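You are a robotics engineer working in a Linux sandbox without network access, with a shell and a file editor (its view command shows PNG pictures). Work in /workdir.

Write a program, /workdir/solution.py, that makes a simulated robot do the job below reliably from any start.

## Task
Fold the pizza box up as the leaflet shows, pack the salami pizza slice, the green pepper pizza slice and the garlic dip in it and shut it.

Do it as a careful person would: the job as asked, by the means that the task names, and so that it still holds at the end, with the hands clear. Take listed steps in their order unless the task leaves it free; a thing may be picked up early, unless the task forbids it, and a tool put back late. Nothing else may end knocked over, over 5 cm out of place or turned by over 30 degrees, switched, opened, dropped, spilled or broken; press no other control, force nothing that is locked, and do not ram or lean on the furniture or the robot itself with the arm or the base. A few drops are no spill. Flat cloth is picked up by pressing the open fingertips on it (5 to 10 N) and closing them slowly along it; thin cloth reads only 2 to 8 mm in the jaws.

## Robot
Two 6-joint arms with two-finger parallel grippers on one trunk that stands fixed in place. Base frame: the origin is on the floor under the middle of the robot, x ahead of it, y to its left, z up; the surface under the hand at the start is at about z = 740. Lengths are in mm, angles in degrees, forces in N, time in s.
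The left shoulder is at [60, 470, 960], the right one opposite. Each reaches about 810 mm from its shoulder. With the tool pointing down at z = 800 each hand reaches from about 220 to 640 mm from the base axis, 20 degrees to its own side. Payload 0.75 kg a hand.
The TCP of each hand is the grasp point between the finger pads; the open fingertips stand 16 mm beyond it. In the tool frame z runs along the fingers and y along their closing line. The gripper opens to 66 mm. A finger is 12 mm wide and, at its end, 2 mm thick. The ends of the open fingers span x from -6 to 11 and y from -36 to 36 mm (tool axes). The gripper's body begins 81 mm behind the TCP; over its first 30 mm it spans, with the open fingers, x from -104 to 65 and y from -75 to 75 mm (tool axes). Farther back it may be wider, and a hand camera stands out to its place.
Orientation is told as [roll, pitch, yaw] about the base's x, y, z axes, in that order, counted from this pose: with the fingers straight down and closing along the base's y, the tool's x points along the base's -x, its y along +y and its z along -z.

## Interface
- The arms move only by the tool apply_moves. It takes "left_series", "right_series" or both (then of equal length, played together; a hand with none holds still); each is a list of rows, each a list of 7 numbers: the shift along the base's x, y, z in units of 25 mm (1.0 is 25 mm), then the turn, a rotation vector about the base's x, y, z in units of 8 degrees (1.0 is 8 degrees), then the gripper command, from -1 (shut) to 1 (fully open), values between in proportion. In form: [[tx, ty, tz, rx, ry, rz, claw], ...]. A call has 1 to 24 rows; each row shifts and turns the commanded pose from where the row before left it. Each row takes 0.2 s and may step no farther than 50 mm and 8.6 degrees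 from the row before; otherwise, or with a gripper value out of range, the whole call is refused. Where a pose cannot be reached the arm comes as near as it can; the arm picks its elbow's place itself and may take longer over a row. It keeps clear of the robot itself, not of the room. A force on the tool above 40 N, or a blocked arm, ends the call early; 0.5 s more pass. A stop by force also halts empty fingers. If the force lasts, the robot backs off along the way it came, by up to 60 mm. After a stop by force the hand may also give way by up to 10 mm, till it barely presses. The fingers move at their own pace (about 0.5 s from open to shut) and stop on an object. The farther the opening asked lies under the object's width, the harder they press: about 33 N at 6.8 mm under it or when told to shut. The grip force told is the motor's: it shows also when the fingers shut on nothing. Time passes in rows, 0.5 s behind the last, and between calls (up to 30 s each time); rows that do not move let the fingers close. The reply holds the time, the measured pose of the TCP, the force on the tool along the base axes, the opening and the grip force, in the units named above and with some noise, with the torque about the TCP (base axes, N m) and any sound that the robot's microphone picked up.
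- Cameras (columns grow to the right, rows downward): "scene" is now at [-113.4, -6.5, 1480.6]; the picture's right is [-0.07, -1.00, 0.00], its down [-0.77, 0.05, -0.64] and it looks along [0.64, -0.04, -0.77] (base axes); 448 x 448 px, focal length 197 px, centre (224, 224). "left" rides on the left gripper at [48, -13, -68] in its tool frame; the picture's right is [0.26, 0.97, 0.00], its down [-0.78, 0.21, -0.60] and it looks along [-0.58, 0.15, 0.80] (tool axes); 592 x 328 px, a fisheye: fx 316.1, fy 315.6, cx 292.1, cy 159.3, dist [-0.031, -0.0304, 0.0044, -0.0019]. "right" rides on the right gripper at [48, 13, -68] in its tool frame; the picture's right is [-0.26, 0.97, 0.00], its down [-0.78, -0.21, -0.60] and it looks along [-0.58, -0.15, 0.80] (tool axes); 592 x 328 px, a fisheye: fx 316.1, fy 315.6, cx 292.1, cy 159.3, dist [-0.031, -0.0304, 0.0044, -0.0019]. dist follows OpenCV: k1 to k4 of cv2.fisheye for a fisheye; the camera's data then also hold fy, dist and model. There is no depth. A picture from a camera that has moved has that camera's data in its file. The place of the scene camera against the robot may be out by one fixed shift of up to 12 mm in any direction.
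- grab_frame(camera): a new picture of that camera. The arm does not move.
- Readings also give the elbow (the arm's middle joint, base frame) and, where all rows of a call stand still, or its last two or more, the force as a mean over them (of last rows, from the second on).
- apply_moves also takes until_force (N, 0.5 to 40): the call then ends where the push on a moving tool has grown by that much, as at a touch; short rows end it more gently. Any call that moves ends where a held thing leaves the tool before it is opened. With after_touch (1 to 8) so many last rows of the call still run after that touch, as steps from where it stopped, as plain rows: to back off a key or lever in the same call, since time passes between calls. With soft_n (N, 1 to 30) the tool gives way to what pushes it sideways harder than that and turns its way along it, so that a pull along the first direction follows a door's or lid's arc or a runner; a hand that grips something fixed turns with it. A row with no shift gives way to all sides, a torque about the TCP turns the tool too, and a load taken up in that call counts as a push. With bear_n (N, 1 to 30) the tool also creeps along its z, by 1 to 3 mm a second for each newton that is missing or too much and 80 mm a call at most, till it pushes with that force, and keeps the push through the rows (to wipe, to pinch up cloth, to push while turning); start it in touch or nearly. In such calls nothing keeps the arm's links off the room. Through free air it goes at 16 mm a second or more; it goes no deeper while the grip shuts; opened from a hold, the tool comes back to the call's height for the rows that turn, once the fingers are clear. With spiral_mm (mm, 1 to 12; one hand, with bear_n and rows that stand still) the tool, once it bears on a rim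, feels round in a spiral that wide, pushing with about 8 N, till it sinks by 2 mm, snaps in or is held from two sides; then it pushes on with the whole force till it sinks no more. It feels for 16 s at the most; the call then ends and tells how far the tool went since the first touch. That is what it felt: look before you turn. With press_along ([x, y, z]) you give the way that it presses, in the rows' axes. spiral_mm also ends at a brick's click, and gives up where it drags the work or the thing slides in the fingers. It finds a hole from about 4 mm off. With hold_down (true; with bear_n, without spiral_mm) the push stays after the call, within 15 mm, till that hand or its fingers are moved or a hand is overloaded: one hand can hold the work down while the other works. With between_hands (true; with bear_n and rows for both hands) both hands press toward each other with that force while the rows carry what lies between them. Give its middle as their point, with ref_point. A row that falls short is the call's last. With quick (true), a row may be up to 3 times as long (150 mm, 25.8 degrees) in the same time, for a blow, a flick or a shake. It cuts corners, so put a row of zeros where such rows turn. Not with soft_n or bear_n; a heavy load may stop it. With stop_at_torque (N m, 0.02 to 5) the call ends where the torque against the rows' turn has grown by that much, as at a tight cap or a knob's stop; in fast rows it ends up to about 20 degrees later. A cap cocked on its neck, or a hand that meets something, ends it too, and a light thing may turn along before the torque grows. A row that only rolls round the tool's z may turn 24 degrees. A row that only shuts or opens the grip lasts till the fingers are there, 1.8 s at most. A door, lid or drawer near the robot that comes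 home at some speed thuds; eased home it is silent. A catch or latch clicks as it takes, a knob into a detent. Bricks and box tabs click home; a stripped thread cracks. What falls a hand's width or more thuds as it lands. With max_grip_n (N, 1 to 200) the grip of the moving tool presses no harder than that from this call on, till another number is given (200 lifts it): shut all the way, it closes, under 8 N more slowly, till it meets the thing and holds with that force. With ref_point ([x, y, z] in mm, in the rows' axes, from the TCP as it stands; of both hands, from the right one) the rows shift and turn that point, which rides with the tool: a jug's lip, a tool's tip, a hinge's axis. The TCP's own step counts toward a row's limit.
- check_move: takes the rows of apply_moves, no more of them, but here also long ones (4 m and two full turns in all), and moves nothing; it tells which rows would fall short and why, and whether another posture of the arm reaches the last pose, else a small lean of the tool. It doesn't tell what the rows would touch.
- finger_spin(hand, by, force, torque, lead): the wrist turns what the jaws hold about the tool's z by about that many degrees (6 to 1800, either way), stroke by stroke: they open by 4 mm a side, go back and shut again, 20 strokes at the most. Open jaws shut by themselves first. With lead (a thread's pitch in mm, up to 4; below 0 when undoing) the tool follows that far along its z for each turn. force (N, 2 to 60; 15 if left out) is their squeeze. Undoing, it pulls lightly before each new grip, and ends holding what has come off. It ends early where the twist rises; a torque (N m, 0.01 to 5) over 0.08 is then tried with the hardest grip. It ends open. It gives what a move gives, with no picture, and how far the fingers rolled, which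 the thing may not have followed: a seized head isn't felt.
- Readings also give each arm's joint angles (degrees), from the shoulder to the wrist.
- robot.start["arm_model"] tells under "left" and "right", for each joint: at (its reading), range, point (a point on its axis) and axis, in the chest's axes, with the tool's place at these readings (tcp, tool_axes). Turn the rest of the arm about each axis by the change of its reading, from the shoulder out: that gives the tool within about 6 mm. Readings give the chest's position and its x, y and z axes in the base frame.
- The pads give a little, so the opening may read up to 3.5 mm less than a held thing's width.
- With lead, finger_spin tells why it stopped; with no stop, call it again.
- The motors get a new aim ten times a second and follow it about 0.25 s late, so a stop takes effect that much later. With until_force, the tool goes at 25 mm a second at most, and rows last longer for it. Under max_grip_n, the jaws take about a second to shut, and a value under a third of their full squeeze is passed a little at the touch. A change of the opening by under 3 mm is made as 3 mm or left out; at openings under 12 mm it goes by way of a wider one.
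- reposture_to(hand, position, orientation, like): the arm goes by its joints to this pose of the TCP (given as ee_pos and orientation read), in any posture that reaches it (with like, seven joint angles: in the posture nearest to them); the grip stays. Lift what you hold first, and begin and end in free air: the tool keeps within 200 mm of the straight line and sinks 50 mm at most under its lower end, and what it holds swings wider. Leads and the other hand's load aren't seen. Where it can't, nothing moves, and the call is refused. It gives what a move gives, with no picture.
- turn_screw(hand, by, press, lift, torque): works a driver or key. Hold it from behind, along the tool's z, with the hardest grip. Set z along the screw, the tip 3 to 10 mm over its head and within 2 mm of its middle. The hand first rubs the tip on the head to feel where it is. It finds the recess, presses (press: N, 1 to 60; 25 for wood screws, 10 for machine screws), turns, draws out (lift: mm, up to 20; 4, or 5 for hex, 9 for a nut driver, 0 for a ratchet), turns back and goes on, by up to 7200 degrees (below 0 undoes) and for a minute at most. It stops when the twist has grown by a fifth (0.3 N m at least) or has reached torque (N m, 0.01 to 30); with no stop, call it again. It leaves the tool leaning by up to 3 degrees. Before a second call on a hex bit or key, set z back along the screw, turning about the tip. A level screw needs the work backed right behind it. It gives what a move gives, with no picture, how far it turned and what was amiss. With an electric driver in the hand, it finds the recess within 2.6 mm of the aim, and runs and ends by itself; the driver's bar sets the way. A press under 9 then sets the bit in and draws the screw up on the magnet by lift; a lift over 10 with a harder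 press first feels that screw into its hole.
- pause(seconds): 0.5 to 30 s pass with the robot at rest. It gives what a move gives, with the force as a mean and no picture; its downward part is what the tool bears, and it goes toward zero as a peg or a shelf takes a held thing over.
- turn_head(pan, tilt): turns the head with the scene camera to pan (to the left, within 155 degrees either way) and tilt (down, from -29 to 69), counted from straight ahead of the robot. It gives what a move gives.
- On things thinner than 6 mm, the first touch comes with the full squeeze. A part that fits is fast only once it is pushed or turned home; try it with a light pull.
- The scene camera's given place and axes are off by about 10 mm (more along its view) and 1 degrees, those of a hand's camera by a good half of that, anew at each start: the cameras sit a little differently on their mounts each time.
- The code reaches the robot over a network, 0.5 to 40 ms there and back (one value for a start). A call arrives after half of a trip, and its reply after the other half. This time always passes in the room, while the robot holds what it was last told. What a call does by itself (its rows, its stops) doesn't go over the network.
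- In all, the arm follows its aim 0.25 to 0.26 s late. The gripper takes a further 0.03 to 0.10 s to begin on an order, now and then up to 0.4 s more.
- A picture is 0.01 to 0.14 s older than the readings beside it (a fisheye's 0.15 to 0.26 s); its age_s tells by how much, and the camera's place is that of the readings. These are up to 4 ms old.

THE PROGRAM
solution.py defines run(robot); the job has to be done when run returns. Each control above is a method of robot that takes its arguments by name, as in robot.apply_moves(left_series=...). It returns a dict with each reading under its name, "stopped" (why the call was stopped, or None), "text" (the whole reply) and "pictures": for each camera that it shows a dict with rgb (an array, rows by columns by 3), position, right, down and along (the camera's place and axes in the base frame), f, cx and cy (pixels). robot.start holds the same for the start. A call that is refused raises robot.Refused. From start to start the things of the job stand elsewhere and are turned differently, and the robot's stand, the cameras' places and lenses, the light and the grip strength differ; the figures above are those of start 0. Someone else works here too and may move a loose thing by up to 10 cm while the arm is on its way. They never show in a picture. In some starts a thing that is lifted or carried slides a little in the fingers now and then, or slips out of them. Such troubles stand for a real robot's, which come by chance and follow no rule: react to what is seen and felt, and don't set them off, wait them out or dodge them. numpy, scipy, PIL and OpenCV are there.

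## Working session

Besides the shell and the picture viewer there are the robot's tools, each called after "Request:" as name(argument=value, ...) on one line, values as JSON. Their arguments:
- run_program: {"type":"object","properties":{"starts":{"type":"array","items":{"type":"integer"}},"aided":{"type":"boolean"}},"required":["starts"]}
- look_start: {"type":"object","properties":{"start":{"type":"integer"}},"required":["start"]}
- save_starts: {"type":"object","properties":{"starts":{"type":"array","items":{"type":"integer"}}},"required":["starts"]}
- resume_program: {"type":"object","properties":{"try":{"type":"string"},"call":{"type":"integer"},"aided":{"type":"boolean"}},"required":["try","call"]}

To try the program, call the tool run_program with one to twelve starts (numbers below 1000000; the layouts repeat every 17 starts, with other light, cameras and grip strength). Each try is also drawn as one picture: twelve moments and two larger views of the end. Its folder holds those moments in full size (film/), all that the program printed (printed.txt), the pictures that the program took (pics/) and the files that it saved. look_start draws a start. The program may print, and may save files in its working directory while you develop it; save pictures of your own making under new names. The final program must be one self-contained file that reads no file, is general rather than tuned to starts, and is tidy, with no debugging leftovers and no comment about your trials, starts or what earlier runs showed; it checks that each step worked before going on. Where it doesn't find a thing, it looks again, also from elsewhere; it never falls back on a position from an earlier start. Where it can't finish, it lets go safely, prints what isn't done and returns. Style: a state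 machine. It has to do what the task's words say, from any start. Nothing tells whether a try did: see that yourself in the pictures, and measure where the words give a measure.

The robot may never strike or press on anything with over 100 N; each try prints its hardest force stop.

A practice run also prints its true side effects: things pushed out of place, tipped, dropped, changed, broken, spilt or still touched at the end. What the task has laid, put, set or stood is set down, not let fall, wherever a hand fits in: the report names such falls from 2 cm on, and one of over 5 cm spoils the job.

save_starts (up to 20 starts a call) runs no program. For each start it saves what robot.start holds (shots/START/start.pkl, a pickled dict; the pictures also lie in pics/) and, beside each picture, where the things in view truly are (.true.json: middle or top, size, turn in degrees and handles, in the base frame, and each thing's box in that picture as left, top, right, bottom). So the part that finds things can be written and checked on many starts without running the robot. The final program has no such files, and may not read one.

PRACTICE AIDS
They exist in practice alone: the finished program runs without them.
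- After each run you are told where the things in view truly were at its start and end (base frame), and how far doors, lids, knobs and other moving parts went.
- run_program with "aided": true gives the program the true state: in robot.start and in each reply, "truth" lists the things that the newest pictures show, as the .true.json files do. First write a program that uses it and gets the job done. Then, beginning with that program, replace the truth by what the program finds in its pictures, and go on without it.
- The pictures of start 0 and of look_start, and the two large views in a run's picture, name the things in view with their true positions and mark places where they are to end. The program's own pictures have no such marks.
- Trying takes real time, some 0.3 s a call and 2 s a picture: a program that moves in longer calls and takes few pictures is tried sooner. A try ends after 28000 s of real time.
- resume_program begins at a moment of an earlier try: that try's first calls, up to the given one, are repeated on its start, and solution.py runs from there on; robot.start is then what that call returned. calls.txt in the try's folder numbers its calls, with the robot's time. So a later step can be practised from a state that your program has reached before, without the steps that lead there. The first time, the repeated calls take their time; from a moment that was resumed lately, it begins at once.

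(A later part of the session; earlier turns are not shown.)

```bash
cd /workdir; ls; ls src dev runs; cat src/a_geom.py
```

```text
__pycache__
dev
pics
runs
shots
solution.py
src
start0
dev:
aid.py
an1.py
an10.py
an11.py
an12.py
an13.py
an14.py
an2.py
an3.py
an4.py
an5.py
an6.py
an7.py
an8.py
an9.py
base0.py
cal.pkl
chain.py
dump.py
e1.py
e10.py
e11.py
e12.py
e13.py
e14.py
e15.py
e16.py
e17.py
e2.py
e3.py
e4.py
e5.py
e6.py
e7.py
e8.py
e9.py
flatfit.py
fold.py
kin.py
lib1.py
logger.py
mk.sh
mont.py
sweep.py
t1.py

runs:
002_start2
003_start2
004_start3
005_start3
006_start14
006_start3
006_start9
007_start3
008_start3
009_start14
010_start14
011_start14
012_start14
013_start14
014_start14
015_start15
016_start15
017_start15
018_start15
019_start15
020_start15
021_start15
022_start15

src:
a_geom.py
b_box.py
c_est.py
d_hand.py
import math

import cv2
import numpy as np
from scipy.ndimage import map_coordinates
from scipy.optimize import least_squares

# ---------------------------------------------------------------- geometry

TABLE = 740.0
UP = np.array([0.0, 0.0, 1.0])
DOWNWARD = np.diag([-1.0, 1.0, -1.0])


def vec(*values):
    return np.array(values, float)


def norm(v):
    return float(np.linalg.norm(v))


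def unit(v):
    return v / (np.linalg.norm(v, axis=-1, keepdims=True) + 1e-12)


def cos(degrees):
    return math.cos(math.radians(degrees))


def sin(degrees):
    return math.sin(math.radians(degrees))


def wrap(degrees):
    return (degrees + 180.0) % 360.0 - 180.0


def rot(v):
    """Rotation matrix of a rotation vector in degrees."""
    return cv2.Rodrigues(np.radians(np.asarray(v, float)))[0]


def rotvec(R):
    return np.degrees(cv2.Rodrigues(np.ascontiguousarray(R))[0].ravel())


def rot_z(a):
    c, s = cos(a), sin(a)
    return np.array([[c, -s, 0], [s, c, 0], [0, 0, 1.0]])


def rot_y(a):
    c, s = cos(a), sin(a)
    return np.array([[c, 0, s], [0, 1.0, 0], [-s, 0, c]])


def from_rpy(o):
    return rot_z(o[2]) @ rot_y(o[1]) @ rot([o[0], 0, 0]) @ DOWNWARD


class View:
    """A picture with the place and the lens of its camera."""

    def __init__(self, pic):
        self.rgb = pic['rgb']
        self.height, self.width = self.rgb.shape[:2]
        self.focal = vec(pic['f'], pic.get('fy', pic['f']))
        self.centre = vec(pic['cx'], pic['cy'])
        self.dist = pic['dist'] if pic.get('model') == 'fisheye' else None
        self.place = np.array(pic['position'], float)
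        self.axes = np.array([pic['right'], pic['down'], pic['along']], float)
        self.colour = cv2.GaussianBlur(self.rgb.astype(np.float32), (0, 0), 0.8)
        red, green = self.colour[..., 0], self.colour[..., 1]
        self.warmth = (red - green) / (red + green + 10)
        self.light = self.colour.max(2)

    def bend(self, t):
        k, t2 = self.dist, t * t
        return t * (1 + t2 * (k[0] + t2 * (k[1] + t2 * (k[2] + t2 * k[3]))))

    def project(self, points):
        c = (np.asarray(points, float) - self.place) @ self.axes.T
        if self.dist is None:
            scale = 1 / np.maximum(c[..., 2], 1e-3)
        else:
            r = np.hypot(c[..., 0], c[..., 1]) + 1e-9
            scale = self.bend(np.minimum(np.arctan2(r, c[..., 2]), 1.35)) / r
        return self.centre + self.focal * c[..., :2] * scale[..., None]

    def rays(self, pixels):
        xy = (np.asarray(pixels, float) - self.centre) / self.focal
        r = np.linalg.norm(xy, axis=-1, keepdims=True) + 1e-9
        if self.dist is None:
            t = np.arctan(r)
        else:
            t = r.copy()
            for _ in range(12):
                t = np.minimum(t + r - self.bend(t), 1.35)
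        return np.concatenate([np.sin(t) * xy / r, np.cos(t)], -1) @ self.axes

    def on_level(self, pixels, z):
        d = self.rays(pixels)
        return self.place + d * ((z - self.place[2]) / np.minimum(d[..., 2:], -1e-3))

    def shows(self, pixels, margin=3):
        x, y = pixels[..., 0], pixels[..., 1]
        return (x > margin) & (x < self.width - margin) & (y > margin) & (y < self.height - margin)


def sample(image, pixels):
    return map_coordinates(image, [pixels[..., 1] - 0.5, pixels[..., 0] - 0.5], order=1, mode='constant')


# ---------------------------------------------------------------- arm kinematics

SIDE = {'left': 1.0, 'right': -1.0}
JOINT_LOW = vec(-170, -100, 6, -170, -100, -170)
JOINT_HIGH = vec(170, 68, 172, 170, 122, 170)


def shoulder(hand):
    return vec(60, 470 * SIDE[hand], 960)


def links(hand, q):
    """Elbow, wrist, TCP and tool axes at six joint angles."""
    m = -SIDE[hand]
    R = rot_z(m * q[0]) @ rot_y(q[1])
    elbow = shoulder(hand) + R @ vec(60, 0, 300)
    R = R @ rot_y(q[2])
    wrist = elbow + 300 * R[:, 2]
    R = R @ rot_z(m * q[3]) @ rot_y(q[4]) @ rot_z(m * q[5])
    return elbow, wrist, wrist + 199.8 * R[:, 2], R


def forward(hand, q):
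    return links(hand, q)[2:]


def inverse(hand, p, R, like=(0, 0, 90, 0, 90, 0)):
    """Joint angles for a pose of the TCP, or None beyond the arm's length."""
    m, upper, lower = -SIDE[hand], math.hypot(60, 300), 300.0
    w = p - 199.8 * R[:, 2] - shoulder(hand)
    d = norm(w)
    if not 60 < d < upper + lower:
        return None
    bend = math.acos((d * d - upper ** 2 - lower ** 2) / (2 * upper * lower))
    lean = math.atan2(math.hypot(w[0], w[1]), w[2]) - math.atan2(lower * math.sin(bend), upper + lower * math.cos(bend))
    kink = math.atan2(60, 300)
    waist, a1, a2 = np.degrees([math.atan2(w[1], w[0]), lean - kink, bend + kink])
    M = (rot_z(waist) @ rot_y(a1 + a2)).T @ R
    a3, a4, a5 = np.degrees([math.atan2(M[1, 2], M[0, 2]), math.acos(min(1, max(-1, M[2, 2]))),
                             math.atan2(M[2, 1], -M[2, 0])])
    options = [wrap(vec(m * waist, a1, a2, m * (a3 + flip), sign * a4, m * (a5 + flip)))
               for flip, sign in ((0, 1), (180, -1))]
    return min(options, key=lambda q: abs(q[3] - like[3]) + 0.5 * abs(q[4] - like[4]))
```

```bash
cd /workdir; cat src/b_box.py src/c_est.py
```

```text
# ---------------------------------------------------------------- the box

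def rectangle(half_width, v0, v1):
    return [(-half_width, v0), (half_width, v0), (half_width, v1), (-half_width, v1)]


def blank_layout():
    """Panels of the flat blank: parent, a point of the crease, the way out from it, and the outline.

    The box frame has its origin in the middle of the base, v toward the lid and u to the far side.
    """
    panels = {'base': (None, (0, 0), (0, 0), rectangle(86.5, -91.5, 91.5)),
              'front': ('base', (0, -91.5), (0, -1), rectangle(88, -140.5, -91.5)),
              'top': ('front', (0, -140.5), (0, -1), rectangle(84, -147.5, -140.5)),
              'inner': ('top', (0, -147.5), (0, -1), rectangle(84, -195.5, -147.5)),
              'back': ('base', (0, 91.5), (0, 1), rectangle(88, 91.5, 140.5)),
              'lid': ('back', (0, 140.5), (0, 1), rectangle(82, 140.5, 313.6)),
              'flap': ('lid', (0, 313.6), (0, 1), [(-77, 313.6), (77, 313.6), (65, 353.6), (-65, 353.6)])}
    for s, tag in ((1, '+'), (-1, '-')):
        def mirrored(points):
            return [(s * u, v) for u, v in points][::s]
        panels['side' + tag] = ('base', (s * 86.5, 0), (s, 0),
                                mirrored([(86.5, -88.3), (135.5, -88.3), (135.5, 88.3), (86.5, 88.3)]))
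        panels['front ear' + tag] = ('side' + tag, (0, -88.3), (0, -1),
                                     mirrored([(90, -147.5), (124, -147.5), (134, -128), (134, -88.3), (90, -88.3)]))
        panels['back ear' + tag] = ('side' + tag, (0, 88.3), (0, 1),
                                    mirrored([(90, 88.3), (134, 88.3), (134, 125), (124, 143.5), (90, 143.5)]))
        panels['wing' + tag] = ('lid', (s * 82, 0), (s, 0),
                                mirrored([(82, 146), (100, 155), (113, 171), (122, 190), (122, 290), (82, 306)]))
    return panels


PANELS = blank_layout()
CREASES = [name for name in PANELS if name != 'base']
HALF_CARD = 1.5


def outline_samples(spacing=6.0):
    points, normals, owners = [], [], []
    for index, (_, _, _, outline) in enumerate(PANELS.values()):
        corners = np.array(outline, float)
        for a, b in zip(corners, np.roll(corners, -1, 0)):
            along, count = unit(b - a), int(norm(b - a) / spacing)
            for k in range(count):
                points.append(np.r_[a + (b - a) * (k + 1) / (count + 1), 0])
                normals.append([along[1], -along[0], 0])
                owners.append(index)
    return np.array(points), np.array(normals), np.array(owners)


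EDGE_POINTS, EDGE_NORMALS, EDGE_OWNERS = outline_samples()


def panel_frames(pose, angles):
    """Rotation and origin that carry each panel from the flat blank to where it is."""
    frames = {'base': (rot_z(pose[2]), vec(pose[0], pose[1], pose[3] + HALF_CARD))}
    for name, angle in zip(CREASES, angles):
        parent, point, out, _ = PANELS[name]
        R, origin = frames[parent]
        fold, point = rot(vec(out[1], -out[0], 0) * angle), vec(*point, 0)
        frames[name] = (R @ fold, origin + R @ (point - fold @ point))
    return np.array([frames[n][0] for n in PANELS]), np.array([frames[n][1] for n in PANELS])


def card_depths(frames, place, rays, grow=0.0):
    """How far along each ray each panel is met; infinite where the ray misses it."""
    depths = np.full((len(PANELS), len(rays)), np.inf)
    for k, (R, origin, panel) in enumerate(zip(*frames, PANELS.values())):
        start, d = (place - origin) @ R, rays @ R
        corners = np.array(panel[3], float)
        along = unit(np.roll(corners, -1, 0) - corners)
        normals = np.c_[along[:, 1], -along[:, 0]]
        for level in (-HALF_CARD, 0, HALF_CARD):
            t = (level - start[2]) / np.where(abs(d[:, 2]) < 1e-6, 1e-6, d[:, 2])
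            at = start[:2] + d[:, :2] * t[:, None]
            hit = ((at @ normals.T - (corners * normals).sum(1)).max(1) < grow) & (t > 0)
            depths[k, hit] = np.minimum(depths[k, hit], t[hit])
    return depths


# ---------------------------------------------------------------- where the hands and the box are

TIP = vec(2.6, 0, 16)
MOUNTS = {hand: (vec(48.5, -12.6 * s, -67.6),
                 np.array([[0.256 * s, 0.967, 0], [-0.776, 0.2055 * s, -0.596], [-0.576, 0.153 * s, 0.803]]))
          for hand, s in SIDE.items()}


def finger_edges(opening):
    """Points on the fingers' silhouette, the edges' directions there, and a point inside each finger."""
    points, directions, inside = [], [], []
    for s in (1, -1):
        w = s * opening / 2
        for start, way, steps in ((vec(-2.3, w, 16), vec(-0.356, 0.1 * s, -1), np.arange(2, 40, 2.0)),
                                  (vec(7.6, w + 1.89 * s, 16), vec(0.202, 0.442 * s, -1), np.arange(2, 20, 1.0)),
                                  (vec(-2.3, w, 16), vec(1, 0, 0), np.arange(1.5, 9, 0.7))):
            points += [start + step * way for step in steps]
            directions += [way] * len(steps)
            inside += [vec(4, w + 2 * s, 5)] * len(steps)
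    return np.array(points), np.array(directions), np.array(inside)


def image_normals(view, points, directions, inside):
    at = view.project(points)
    along = unit(view.project(points + 0.1 * directions) - at)
    normals = np.c_[along[:, 1], -along[:, 0]]
    return at, normals * np.sign(((at - view.project(inside)) * normals).sum(1))[:, None]


def mount_from_fingers(hand, view, opening):
    """Place and axes of a hand's camera in the tool frame, from the dark fingers in its picture."""
    place, axes = MOUNTS[hand]
    u, _, vt = np.linalg.svd(axes)
    points, directions, inside = finger_edges(opening)

    def mounted(x):
        view.place, view.axes = place + x[:3], u @ vt @ rot(x[3:]).T
        return view

    _, normals = image_normals(mounted(np.zeros(6)), points, directions, inside)
    shifts = np.stack(np.meshgrid(*[np.arange(-16.5, 17, 1.5)] * 3), -1).reshape(-1, 3)
    at = view.project(points[None] - shifts[:, None])
    soft = cv2.GaussianBlur(np.minimum(view.light, 130), (0, 0), 2.5)
    contrast = (sample(soft, at + 3 * normals) - sample(soft, at - 3 * normals)) * view.shows(at, 5)
    x = np.r_[shifts[contrast.mean(1).argmax()], 0, 0, 0]
    for reach in (6, 4, 2):
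        at, normals = image_normals(mounted(x), points, directions, inside)
        steps = np.arange(-reach - 1, reach + 1.01, 0.25)
        line = sample(view.light, at[:, None] + normals[:, None] * steps[:, None])
        rise = line[:, 8:] - line[:, :-8]
        found = (rise.max(1) > 15) & view.shows(at, reach + 2)
        edge = at + normals * steps[4:-4][rise.argmax(1)][:, None]
        x = least_squares(lambda y: np.r_[((mounted(y).project(points) - edge) * normals).sum(1) * found,
                                          y[:3] / 10, y[3:]], x, loss='cauchy', f_scale=0.7).x
    return mounted(x).place, view.axes


class Belief:
    """A Kalman filter over the arms' joint errors, the camera mounts, the box's pose and its creases."""

    OFFSETS = {'left': slice(0, 6), 'right': slice(18, 24)}
    SLACK = {'left': slice(6, 12), 'right': slice(24, 30)}
    MOUNT = {'left': slice(12, 18), 'right': slice(30, 36)}
    POSE, ANGLES = slice(36, 40), slice(40, 54)
    SLACK_SPREAD = vec(0.15, 0.15, 0.2, 0.35, 0.45, 0.25)

    def __init__(self):
        self.x = np.zeros(54)
        self.x[39] = TABLE
        self.cov = np.diag(np.r_[np.zeros(36), 1, 1, 1, 1.5, np.full(14, 0.1)] ** 2)
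        self.mounts, self.last_joints = {}, {}
        for hand in SIDE:
            q = inverse(hand, vec(400, 200 * SIDE[hand], 800), DOWNWARD)
            J = np.array([forward(hand, q + d)[0] - forward(hand, q)[0] for d in np.eye(6)]).T
            prior = np.diag(vec(2.5, 1.5, 2, 5, 3, 5) ** -2) + J.T @ J / 7.0 ** 2
            self.cov[self.OFFSETS[hand], self.OFFSETS[hand]] = np.linalg.inv(prior)
            self.cov[self.SLACK[hand], self.SLACK[hand]] = np.diag(self.SLACK_SPREAD ** 2)
            self.cov[self.MOUNT[hand], self.MOUNT[hand]] = np.diag(vec(0.4, 0.4, 2.0, 0.5, 0.5, 0.5) ** 2)

    def joint_error(self, hand, x=None):
        x = self.x if x is None else x
        return x[self.OFFSETS[hand]] + x[self.SLACK[hand]]

    def aim_camera(self, view, hand, q, x):
        p, R = forward(hand, q + self.joint_error(hand, x))
        place, axes = self.mounts[hand]
        shift, swing = x[self.MOUNT[hand]][:3], rot(x[self.MOUNT[hand]][3:])
        place = TIP + swing @ (place - TIP) + vec(shift[0], shift[1], 0) + shift[2] * unit(place - TIP)
        view.place, view.axes = p + R @ place, axes @ swing.T @ R.T

    def frames(self, x=None):
        x = self.x if x is None else x
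        return panel_frames(x[self.POSE], x[self.ANGLES])

    def angle(self, crease):
        return self.x[40 + CREASES.index(crease)]

    def spread(self, crease):
        k = 40 + CREASES.index(crease)
        return math.sqrt(self.cov[k, k])

    def assume(self, index, value, spread):
        self.x[index] = value
        self.cov[index, :] = self.cov[:, index] = 0
        self.cov[index, index] = spread ** 2

    def expect(self, crease, angle, spread):
        self.assume(40 + CREASES.index(crease), angle, spread)

    def loosen(self, mm, degrees):
        self.cov[[36, 37, 38], [36, 37, 38]] += vec(mm, mm, degrees) ** 2

    def forget_slack(self, hand, q):
        """The play in the gears settles anew as the joints turn."""
        keep = math.exp(-norm(q - self.last_joints.get(hand, q)) / 25 - 0.05)
        part = self.SLACK[hand]
        self.x[part] *= keep
        self.cov[part, :] *= keep
        self.cov[:, part] *= keep
        self.cov[part, part] += np.diag(self.SLACK_SPREAD ** 2) * (1 - keep ** 2)
        self.last_joints[hand] = q

    def silhouette(self, view, x):
        """The outline samples that should show against the table: owners, points on the panels, pixels, normals."""
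        turns, origins = frames = self.frames(x)
        R = turns[EDGE_OWNERS]
        points = np.einsum('nij,nj->ni', R, EDGE_POINTS) + origins[EDGE_OWNERS]
        outward = np.einsum('nij,nj->ni', R, EDGE_NORMALS)
        at, normals = image_normals(view, points, np.cross(outward, R[:, :, 2]), points - outward)
        face = np.sign(((view.project(points + R[:, :, 2]) - at) * normals).sum(1)) * HALF_CARD
        at = view.project(points + R[:, :, 2] * face[:, None])
        keep = view.shows(at, -60) & (unit(points - view.place) @ view.axes[2] > 0.3)
        for gap in (1.5, 5):
            rays = view.rays(at + gap * normals)
            keep &= np.isinf(card_depths(frames, view.place, rays).min(0)) & (rays[:, 2] < -0.05)
        return EDGE_OWNERS[keep], (EDGE_POINTS + UP * face[:, None])[keep], at[keep], normals[keep]

    def linearise(self, view, hand, q, x, basis):
        """The silhouette at x, and how its pixels move along each column of the basis."""
        self.aim_camera(view, hand, q, x)
        owners, local, at, normals = self.silhouette(view, x)
        motion = np.zeros((len(at), 2, basis.shape[1]))
        for k, column in enumerate(basis.T):
            y = x + 0.01 * column
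            self.aim_camera(view, hand, q, y)
            turns, origins = self.frames(y)
            motion[:, :, k] = (view.project(np.einsum('nij,nj->ni', turns[owners], local) + origins[owners]) - at) * 100
        self.aim_camera(view, hand, q, x)
        return owners, at, normals, motion

    def observe(self, view, hand, q):
        """Fit the card's outline to a hand's picture; returns the share of it that was found and its size."""
        self.forget_slack(hand, q)
        values, vectors = np.linalg.eigh(self.cov)
        root = vectors * np.sqrt(np.maximum(values, 1e-12))
        card = card_mask(view)
        z = self.search(view, hand, q, root, card)
        for reach in (12, 7, 4, 3):
            owners, at, normals, motion = self.linearise(view, hand, q, self.x + root @ z, root)
            found, miss, telling = find_edges(view, card, at, normals, reach)
            J = np.einsum('ni,nik->nk', normals, motion)[found]
            step = np.zeros(len(z))
            for _ in range(6):
                weight = 0.35 / (1 + ((miss[found] - J @ step) / (reach / 3)) ** 2) / (reach / 3) ** 2
                information = np.eye(len(z)) + J.T @ (J * weight[:, None])
                step = np.linalg.solve(information, J.T @ (weight * miss[found]) - z)
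            z = z + step
        agree = np.zeros(len(at), bool)
        agree[found] = abs(miss[found] - J @ step) < 1.8
        fit = Fit(self.x + root @ z, root @ np.linalg.inv(information) @ root.T, owners, agree, telling, norm(z))
        self.aim_camera(view, hand, q, fit.x)
        return fit

    def search(self, view, hand, q, root, card):
        """Coarse search of the whole prior for the state that puts card inside the outline and table outside."""
        random = np.random.default_rng(0)
        z, spread = np.zeros(len(root)), np.eye(len(root))
        for _ in range(4):
            _, at, normals, motion = self.linearise(view, hand, q, self.x + root @ z, root)
            if len(at) < 10:
                break
            at, normals, motion, start = at[::2], normals[::2], motion[::2], z
            for _ in range(3):
                steps = random.standard_normal((400, len(z))) @ spread.T + z - start
                moved = at + np.einsum('nik,mk->mni', motion, steps)
                blur = float(np.clip(np.median(((moved - at) * normals).sum(2).std(0)) / 2, 2, 14))
                soft = cv2.GaussianBlur(card, (0, 0), blur)
                score = (sample(soft, moved - blur * normals) - sample(soft, moved + blur * normals)).sum(1)
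                best = steps[np.argsort(0.5 * ((steps + start) ** 2).sum(1) - score)[:40]]
                z = start + best.mean(0)
                spread = np.linalg.cholesky(0.8 * np.cov(best.T) + 0.25 * spread @ spread.T)
        return z

    def accept(self, fit):
        self.x, self.cov = fit.x, fit.cov


class Fit:
    """The outcome of laying the box's outline over one picture."""

    def __init__(self, x, cov, owners, agree, telling, surprise):
        self.x, self.cov, self.surprise = x, cov, surprise
        self.owners, self.agree, self.telling = owners, agree, telling | agree
        self.count = int(agree.sum())
        self.share = self.count / max(1, self.telling.sum())


def card_mask(view):
    """+1 on brown card, -1 on the green table, 0 where the picture is too dark or neither."""
    mask = np.clip((view.warmth + 0.01) / 0.05, -1, 1)
    return (mask * np.clip((view.light - 55) / 25, 0, 1)).astype(np.float32)


def find_edges(view, card, at, normals, reach):
    """Along each normal: whether card gives way to table, how far off, and whether the picture could tell."""
    steps = np.arange(-reach - 2, reach + 2.1, 0.5)
    line = at[:, None] + normals[:, None] * steps[:, None]
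    warmth, kind = sample(view.warmth, line), sample(card, line)
    drop = warmth[:, 2:-6] - warmth[:, 6:-2]
    drop[(kind[:, :-8] < 0.2) | (kind[:, 8:] > -0.2)] = 0
    best = drop.argmax(1)
    near = np.clip(best[:, None] + np.arange(-2, 3), 0, drop.shape[1] - 1)
    weight = np.take_along_axis(drop, near, 1).clip(0) ** 2 + 1e-12
    miss = (steps[4:-4][near] * weight).sum(1) / weight.sum(1)
    seen = view.shows(at)
    return (drop.max(1) > 0.03) & seen, miss, seen & (abs(kind[:, [0, -1]]).min(1) > 0.5)
```

```bash
cd /workdir; cat src/d_hand.py dev/aid.py dev/sweep.py dev/fold.py dev/mk.sh; cat dev/e16.py dev/e15.py
```

```text
# ---------------------------------------------------------------- moving a hand

PLAY = vec(0.27, 0.55, 0.36, 0.2, 0.25, 0.25)
STIFFNESS = vec(65, 340, 220, 55, 50, 12)
NO_FORCE = np.zeros(3)


class Trouble(Exception):
    """A step did not go as it should."""


class Hand:
    """One arm. Moves are asked for where things truly are; joint errors, sag and play are made up for."""

    def __init__(self, robot, belief, name):
        self.robot, self.belief, self.name = robot, belief, name
        self.reply, self.queue = robot.start, []
        self.width = self.opening()
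        self.restart()

    def restart(self):
        self.told = self.joints()
        self.rest, self.sag = self.told.copy(), np.zeros(6)
        self.aim, self.force, self.at = self.pose(), NO_FORCE, TIP

    def reading(self, what):
        return self.reply[self.name + '_' + what]

    def opening(self):
        return self.reading('opening')

    def joints(self):
        rough = np.array(self.reading('joint angles'), float)[[0, 1, 3, 4, 5, 6]]
        q = inverse(self.name, np.array(self.reading('ee_pos'), float), from_rpy(self.reading('orientation')), rough)
        return q if q is not None and abs(q - rough).max() < 1 else rough

    def pose(self):
        return forward(self.name, self.joints() + self.belief.joint_error(self.name))

    def point(self, at=None):
        p, R = self.pose()
        return p + R @ (self.at if at is None else at)

    def goal(self, at=None):
        return self.aim[0] + self.aim[1] @ (self.at if at is None else at)

    def solve(self, p, R):
        q = inverse(self.name, p, R, self.told)
        if q is None or (q < JOINT_LOW).any() or (q > JOINT_HIGH).any():
            raise Trouble('the %s hand cannot reach %s' % (self.name, p.round()))
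        return q

    def give(self, q, at, force):
        """How far the soft joints must be commanded past q to push with this force."""
        def point(joints):
            p, R = forward(self.name, joints)
            return p + R @ at
        torque = np.array([(point(q + 0.1 * d) - point(q)) @ force for d in np.eye(6)]) / math.radians(0.1) / 1000
        return np.degrees(torque / STIFFNESS)

    def add_row(self, q, width, force):
        self.aim, self.width, self.force = forward(self.name, q), width, force
        want = q - self.belief.joint_error(self.name) - self.sag
        if force.any():
            want = want + self.give(q, self.at, force)
        change = want - self.rest
        told = np.where(abs(change) > 0.04, want + PLAY * np.sign(change), self.told)
        told[2] = max(told[2], 13.0)
        (p0, R0), (p1, R1) = forward(self.name, self.told), forward(self.name, told)
        self.told, self.rest = told, np.clip(self.rest, told - PLAY, told + PLAY)
        row = np.r_[(p1 - p0) / 25, rotvec(R1 @ R0.T) / 8]
        parts = int(max(norm(row[:3]) / 1.95, norm(row[3:]) / 1.06)) + 1
        self.queue += [[float(v) for v in row / parts] + [float(np.clip(width / 33 - 1, -1, 1))]] * parts

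    def move(self, point=None, R=None, at=None, width=None, force=NO_FORCE, rows=1, step=30.0, turn=6.0):
        """Queue a straight move of the tool point `at`."""
        self.at = self.at if at is None else at
        start, R0, width0, force0 = self.goal(), self.aim[1], self.width, self.force
        way = np.zeros(3) if point is None else point - start
        swing = np.zeros(3) if R is None else rotvec(R @ R0.T)
        width = width0 if width is None else width
        rows = max(rows, math.ceil(norm(way) / step), math.ceil(norm(swing) / turn))
        for t in np.arange(1, rows + 1) / rows:
            Rt = rot(swing * t) @ R0
            self.add_row(self.solve(start + way * t - Rt @ self.at, Rt), width0 + (width - width0) * t,
                         force0 + (force - force0) * t)
        return self

    def swing(self, point, R, at=TIP, width=None):
        """Queue a move that is straight in the joints."""
        self.at = at
        q0, q1 = self.solve(*self.aim), self.solve(point - R @ at, R)
        (p0, R0), (p1, R1) = self.aim, forward(self.name, q1)
        rows = math.ceil(max(norm(p1 - p0) / 38, norm(rotvec(R1 @ R0.T)) / 7, abs(q1 - q0).max() / 8, 1))
        for t in np.arange(1, rows + 1) / rows:
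            self.add_row(q0 + (q1 - q0) * t, self.width if width is None else width, NO_FORCE)
        return self

    def run(self, free=False, **options):
        """Play the queued rows. `free` says that they end clear of everything, so the sag can be measured."""
        rows, self.queue = self.queue, []
        for k in range(0, len(rows), 24):
            self.reply = self.robot.apply_moves(**{self.name + '_series': rows[k:k + 24]}, **options)
            if self.reply['stopped']:
                self.restart()
                raise Trouble(self.reply['stopped'])
            if 'out of reach' in self.reply['text']:
                self.restart()
                raise Trouble('the %s hand fell short' % self.name)
        if free:
            self.sag = self.joints() - self.rest
        return self

    def settle(self, within=2.0):
        """Finish a move in free air close to its goal."""
        self.run(free=True)
        for _ in range(3):
            if norm(self.point() - self.goal()) < within:
                break
            self.move().run(free=True)
        return self

    def picture(self):
        self.queue += [[0.0] * 6 + [float(np.clip(self.width / 33 - 1, -1, 1))]]
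        self.run()
        view = View(self.robot.grab_frame(camera=self.name)['pictures'][self.name])
        if self.name not in self.belief.mounts:
            self.belief.mounts[self.name] = mount_from_fingers(self.name, view, self.opening())
        self.belief.aim_camera(view, self.name, self.joints(), self.belief.x)
        return view


import pickle
np.set_printoptions(precision=1,suppress=True,linewidth=220)
NAMES={'right side':'side+','left side':'side-','right front ear':'front ear+','left front ear':'front ear-','right back ear':'back ear+','left back ear':'back ear-','front wall':'front','wall top':'top','inner wall':'inner','back wall':'back','lid':'lid','right lid wing':'wing+','left lid wing':'wing-','lid flap':'flap'}
def ab(k): return ''.join(w[0] for w in k.split()[:-1])+(k.split()[-1][0] if ' ' in k else k[:2])+(k[-1] if k[-1] in '+-' else '')
class Logged:
    def __init__(s, robot):
        s._r = robot; s.start = robot.start; s.Refused = robot.Refused; s.log = [('start', {}, robot.start)]; s.T={}; s.now={}; s._up(robot.start)
    def _up(s,r):
        t=r.get('truth'); t=(t['things'] if isinstance(t,dict) else t) or []
        s.now={NAMES.get(x['name'].replace('pizza box ',''),x['name']):x for x in t}; s.T.update(s.now)
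    def __getattr__(s, name):
        f = getattr(s._r, name)
        def g(**kw):
            r = f(**kw); s.log.append((name, kw, r)); s._up(r); return r
        return g
    def note(s, *a): s.log.append(('note', a, {}))
    def ang(s,n): return s.T[n]['now']
    def state(s):
        b=s.now.get('pizza box')
        return ('%.0f,%.0f,%.0f y%.0f t%.0f '%(*b['centre'],b['yaw'],b.get('tilt',0)) if b else '')+' '.join('%s=%.0f'%(ab(k),s.now[k]['now']) for k in CREASES if k in s.now and abs(s.now[k]['now'])>1.5)
    def save(s):
        with open('log.pkl', 'wb') as f: pickle.dump(s.log, f)
class Lab:
    def __init__(s, robot):
        s.r=robot; s.B=Belief(); s.L=Hand(robot,s.B,'left'); s.R=Hand(robot,s.B,'right')
        if 'pizza box' in robot.T: s.sync(12,3)
    def sync(s,mm=6,deg=1.5,pose=True):
        b=s.r.T['pizza box']
        if pose: s.B.assume(36,b['centre'][0],mm); s.B.assume(37,b['centre'][1],mm); s.B.assume(38,b['yaw'],deg)
        for k in CREASES:
            if k in s.r.T: s.B.expect(k,s.r.T[k]['now'],0.3 if k in s.r.now else 3)
    def W(s,u,v,z): x=s.B.x; return vec(x[36],x[37],x[39])+rot_z(x[38])@vec(u,v,z)
    def D(s,u,v,z): return rot_z(s.B.x[38])@vec(u,v,z)
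    def local(s,p): return (p-s.W(0,0,0))@rot_z(s.B.x[38])
    def O(s,yaw,tilt=(0,0,0)): return rot_z(s.B.x[38])@rot(tilt)@rot_z(yaw)@DOWNWARD
    def look(s,H,loose=0,quiet=True):
        v=H.picture(); s.sync(pose=False); s.B.loosen(loose,loose/4); s.r.note('belief',H.name,H.joints(),s.B.x.copy(),s.B.cov.copy(),dict(s.B.mounts)); f=s.B.observe(v,H.name,H.joints())
        if f.share>0.5 and f.count>15: s.B.accept(f)
        else: quiet=False
        H.aim=H.pose()
        if not quiet: print('look',H.name,f.count,'%.2f %.1f'%(f.share,f.surprise),s.B.x[36:40])
        return v
    def rep(s,H,tag):
        Rb=rot_z(s.B.x[38]); print(tag,s.local(H.point()).round(),'e',((H.point()-H.goal())@Rb).round(),'F',(np.array(H.reading('wrist_force'))@Rb).round(),'o%.0f/%.0f'%(H.opening(),H.reading('finger_force')),s.r.state())
    def ckpt(s,name):
        n=s.r.base+len([x for x in s.r.log if x[0] not in('note','start')])
        d={k:v for k,v in s.__dict__.items() if k not in ('r','L','R','B')}; d['_B']=s.B.__dict__
        hs={h.name:{k:v for k,v in h.__dict__.items() if k not in('robot','belief','reply')} for h in (s.L,s.R)}
        pickle.dump((d,hs,s.r.T,n),open('ck_%s.pkl'%name,'wb')); print('CK',name,n)
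    def load(s,path):
        d,hs,T,n=pickle.load(open('/workdir/runs/'+path,'rb')); s.B.__dict__.update(d.pop('_B')); s.__dict__.update(d); s.r.base=n; T.update(s.r.T); s.r.T=T
        for h in (s.L,s.R): h.__dict__.update(hs[h.name]); h.belief=s.B
def run(robot):
    L = Logged(robot); L.base=0
    try: main(Lab(L))
    except Trouble as e: print('TROUBLE',e,L.state())
    except Exception:
        import traceback; print(''.join(traceback.format_exc().splitlines(True)[-7:]))
    finally: L.save()
def finger(w, s): return vec(2.6, s*w/2, 16)
def tol(A,**k):
    try: A.run(**k); return True
    except Trouble as e: print('stop',str(e)[:70])
class Fold:
    def __init__(f,X,A,name,L,mid,yaw):
        f.X,f.A,f.name,f.L,f.yaw=X,A,name,L,yaw
        _,pt,out,_=PANELS[name]; f.o=vec(*out,0); f.ax=vec(out[1],-out[0],0); f.c=vec(*pt,0)+mid
        f.s=np.sign((rot_z(yaw)@vec(0,1,0))@f.o)
    def P(f,x,z): return f.X.W(*(f.c-f.o*x+UP*z))
    def T(f,a): return f.X.O(f.yaw,f.ax*a)
    def th(f): return f.X.r.ang(f.name)+(f.X.r.ang('top') if f.name=='inner' else 0)
    def rep(f,tag):
        A=f.A; X=f.X; w=A.opening(); loc=lambda p:X.local(p)-f.c
        i,o=loc(A.point(finger(w,-f.s))),loc(A.point(finger(w,f.s)))
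        print('%s in %.0f,%.1f out %.0f,%.1f F%.0f o%.0f/%.0f a=%.0f'%(tag,-i@f.o,i[2],-o@f.o,o[2],A.reading('wrist_force')[2],w,A.reading('finger_force'),f.th()),end=' | ')
    def edge(f,th): return vec(-f.L*cos(th)-1.5*sin(th),1.5+f.L*sin(th)-1.5*cos(th))
    def sweep(f,tmax=48,G=18,P=28,hold=0,N=9):
        A,X,s,L=f.A,f.X,f.s,f.L
        A.swing(f.P(-15,75),f.T(0),at=TIP,width=66).run(True); X.look(A,8)
        th0=f.th(); E=f.edge(th0); w=66; F=-P*UP-N*X.D(*f.o)
        if th0<7:
            A.move(f.P(-L-5,7),f.T(-5),at=finger(w,s)).settle(); A.move(f.P(-L-4,0),force=-2*UP,rows=2); A.move(f.P(-L+1,0),force=-2*UP,rows=2)
            A.move(R=f.T(-4),force=-P*UP,rows=2).run()
            for a,wk in((-3,63),(-2.5,59.8),(-2,56.6)):
                A.move(f.P(-L+1,max(0,3-63*sin(-a))),f.T(a),at=finger(max(wk,60),s),width=wk,force=F)
            A.run(max_grip_n=G); xi=A.opening()+1.5-L
        else:
            xi=min(w-5+E[0]+0.1*E[1],L-5)
            A.move(f.P(xi,10),f.T(0),at=finger(w,-s)).settle(); A.move(f.P(xi,3),force=-P*UP,rows=3)
            w=xi-E[0]-0.1*E[1]
            A.move(at=finger(66,-s),force=-P*UP); p=A.goal()
            A.move(p,at=finger(w,-s),width=w-4,force=-P*UP,rows=2).run(max_grip_n=G)
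        f.rep('pinch')
        A.at=finger(A.opening(),-s); p=A.goal(); p[2]=f.P(0,3)[2]
        s0=max(0,E[1]-3); path=[]
        for th in np.arange(th0,175,1.0):
            d=f.edge(th)-vec(xi,3); D=norm(d); sk=min(s0,max(18,s0-(th-th0)*0.7))
            t=math.degrees(math.atan2(d[1],-d[0])-math.asin(min(1,sk/D))); w=math.sqrt(max(0,D*D-sk*sk))-0.1*sk
            if not path or t>path[-1][0]+5 or w<path[-1][1]-5 or t>=tmax: path.append((min(max(t,0),tmax),w,th))
            if t>=tmax or w<20: break
        t,w,th=path[-1]; full=th-t>42
        for t,w,_ in path[1:]: A.move(p,f.T(t),at=finger(w-1,-s),width=max(0,w-9),force=F if th0<20 else -P*0.7*UP-N*0.5*X.D(*f.o))
        ok=tol(A); f.rep('top%.0f/%.0f'%(th,w))
        if ok and full:
            for wk in np.arange(w-6,2,-6): A.move(p,at=finger(wk,-s),width=max(0,wk-6),force=-P*0.6*UP-N*0.4*X.D(*f.o))
            tol(A); f.rep('shut')
        if hold: X.r.pause(seconds=hold); f.rep('held')
        w=A.opening(); A.at=finger(w,-s); p=A.point()
        A.move(p+2*UP,at=finger(w,-s)); 
        for k in (1,2,3,4): A.move(p+(2+k)*UP,f.T(t*(1-k/4)),at=finger(w+(66-w)*min(1,k/3),-s),width=w+(66-w)*min(1,k/3),turn=8)
        tol(A,max_grip_n=200)
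        A.move(f.P(-15,75),f.T(0),at=TIP).run(True); X.look(A,8); print('RES',X.r.state())
        return f.th()
def finger(w, s): return vec(2.6, s*w/2, 16)
class Fold:
    def __init__(f,X,A,name,L,mid,yaw):
        f.X,f.A,f.name,f.L,f.yaw=X,A,name,L,yaw
        _,pt,out,_=PANELS[name]; f.o=vec(*out,0); f.ax=vec(out[1],-out[0],0); f.c=vec(*pt,0)+mid
        f.s=np.sign((rot_z(yaw)@vec(0,1,0))@f.o)
    def P(f,d,z): return f.X.W(*(f.c+f.o*d+UP*z))
    def T(f,a): return f.X.O(f.yaw,f.ax*a)
    def rep(f,tag):
        A=f.A; X=f.X; w=A.opening(); loc=lambda p:X.local(p)-f.c
        i,o=loc(A.point(finger(w,-f.s))),loc(A.point(finger(w,f.s)))
        print('%s in %.1f,%.1f out %.1f,%.1f Fz%.0f o%.0f/%.0f a=%.0f'%(tag,i@f.o,i[2],o@f.o,o[2],A.reading('wrist_force')[2],w,A.reading('finger_force'),X.r.ang(f.name)))
    def first(f,G,P,top,t0=5.5,t1=1):
        A,X,s,L=f.A,f.X,f.s,f.L
        w=min(66,L+17)
        A.swing(f.P(L+5,45),f.T(-t0),at=finger(w,s),width=w).run(True); X.look(A,5)
        A.move(f.P(L+5,7),f.T(-t0)).settle(); A.move(f.P(L+4,0),force=-2*UP,rows=2); A.move(f.P(L-1,0),force=-2*UP,rows=2)
        A.move(force=-P*UP,rows=2).run(); f.rep('dn')
        for k in (1,2,3,4):
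            wk=w-3.3*k; a=-t0+(t0-t1)*k/4
            A.move(f.P(L-1,max(0,3-wk*sin(-a))),f.T(a),at=finger(wk,s),width=wk,force=-P*UP)
        A.run(max_grip_n=G); f.rep('cl')
        return f.turn(G,P,top)
    def turn(f,G,P,top):
        A,s=f.A,f.s
        A.at=finger(f.L*cos(f.X.r.ang(f.name))-2,-s); A.width=0; A.move(force=-P*UP,rows=2); A.move(R=f.T(top),force=-P*UP,turn=7).run(max_grip_n=G); f.rep('top')
        return f.leave(top)
    def leave(f,top):
        A,X,s=f.A,f.X,f.s
        A.move(R=f.T(top-25),force=-4*UP,rows=2).run()
        w=min(A.opening()+14,66)
        A.move(f.P(-2,7),at=finger(w,-s),width=w,rows=2).run(max_grip_n=200)
        A.move(f.P(-3,12),f.T(0),at=finger(62,-s),width=62)
        A.move(f.P(-4,55),f.T(0),at=finger(66,-s),width=66).run(True); X.look(A,8); print('RES',X.r.state())
        return X.r.ang(f.name)
    def again(f,G,P,top):
        A,X,s=f.A,f.X,f.s
        w=min(f.L*cos(X.r.ang(f.name))+14,66)
        A.move(f.P(-5,10),f.T(0),at=finger(w,-s),width=w).settle()
        A.move(f.P(-5,3),force=-8*UP,rows=2).run()
        A.width=0; A.move(rows=4,force=-8*UP).run(max_grip_n=G); f.rep('grip')
        A.at=finger(A.opening(),-s); A.move(f.P(-1,3),force=-P*UP)
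        A.move(R=f.T(top),force=-P*UP,turn=7).run(); f.rep('top')
        return f.leave(top)
def tol(A,**k):
    try: A.run(**k); return True
    except Trouble as e: print('stop',str(e)[:70])
def on(f,th,d): return f.P(d*cos(th),1.5+d*sin(th))
def faces(f,lean,d=14,G=25):
    A,X,s=f.A,f.X,f.s; th=X.r.ang(f.name)
    if th>55: lean=90-th
    e=vec(f.L*cos(th),1.5+f.L*sin(th)); g=90-lean
    x=e[0]-(e[1]-4)*math.tan(math.radians(lean))+6; w=50
    A.move(f.P(x+40*sin(lean),4+40*cos(lean)),f.T(-lean),at=finger(w,s),width=w).settle()
    A.move(f.P(x,4 if th<55 else 12)).run(True)
    A.at=TIP; A.move(on(f,g,d),width=0,rows=5); tol(A,max_grip_n=G); f.rep('faces')
def bend(f,th,d=14,P=5):
    A=f.A
    g=90+rotvec(A.aim[1]@f.T(0).T)@f.X.D(*f.ax)
    for t in np.linspace(g,th,int(abs(th-g)/6)+2)[1:]: A.move(on(f,t,d),f.T(t-90),at=TIP,force=-P*UP)
    tol(A); f.rep('bend%d'%th)
def free(f):
    A,X=f.A,f.X
    A.move(width=40,rows=2); tol(A,max_grip_n=200)
    A.move(A.goal()-A.aim[1][:,2]*50,width=66).run(True)
    A.move(f.P(10,70),f.T(0)).run(True); X.look(A,8); print('RES',X.r.state())
#!/bin/bash
cd /workdir; cat src/a_geom.py src/b_box.py src/c_est.py src/d_hand.py dev/aid.py "$@" > solution.py; python3 -m py_compile solution.py
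def main(X):
    X.load('016_start15/ck_a.pkl')
    A=X.R
    f=Fold(X,A,'side+',49,vec(0,-20,0),90)
    for k in range(5):
        if f.sweep(48 if f.th()<60 else 38,hold=0 if f.th()<60 else 3)>85: break
    X.ckpt('b')
    f=Fold(X,A,'side-',49,vec(0,-20,0),90)
    for k in range(5):
        if f.sweep(48 if f.th()<15 else 40 if f.th()<60 else 33,hold=0 if f.th()<60 else 10)>85: break
    X.ckpt('c')
def main(X):
    X.load('018_start15/ck_c.pkl')
    A=X.R; f=Fold(X,X.R,'side+',49,vec(0,-20,0),90); s=f.s
    for top,hold in ((92,0),(92,30),(115,0),(135,0),(135,30)):
        faces(f,26); bend(f,top)
        if hold: X.r.pause(seconds=hold); f.rep('held')
        bend(f,max(66,top-35),P=1); free(f)
    X.r.pause(seconds=25); A.picture(); print(X.r.state()); X.ckpt('d')
```

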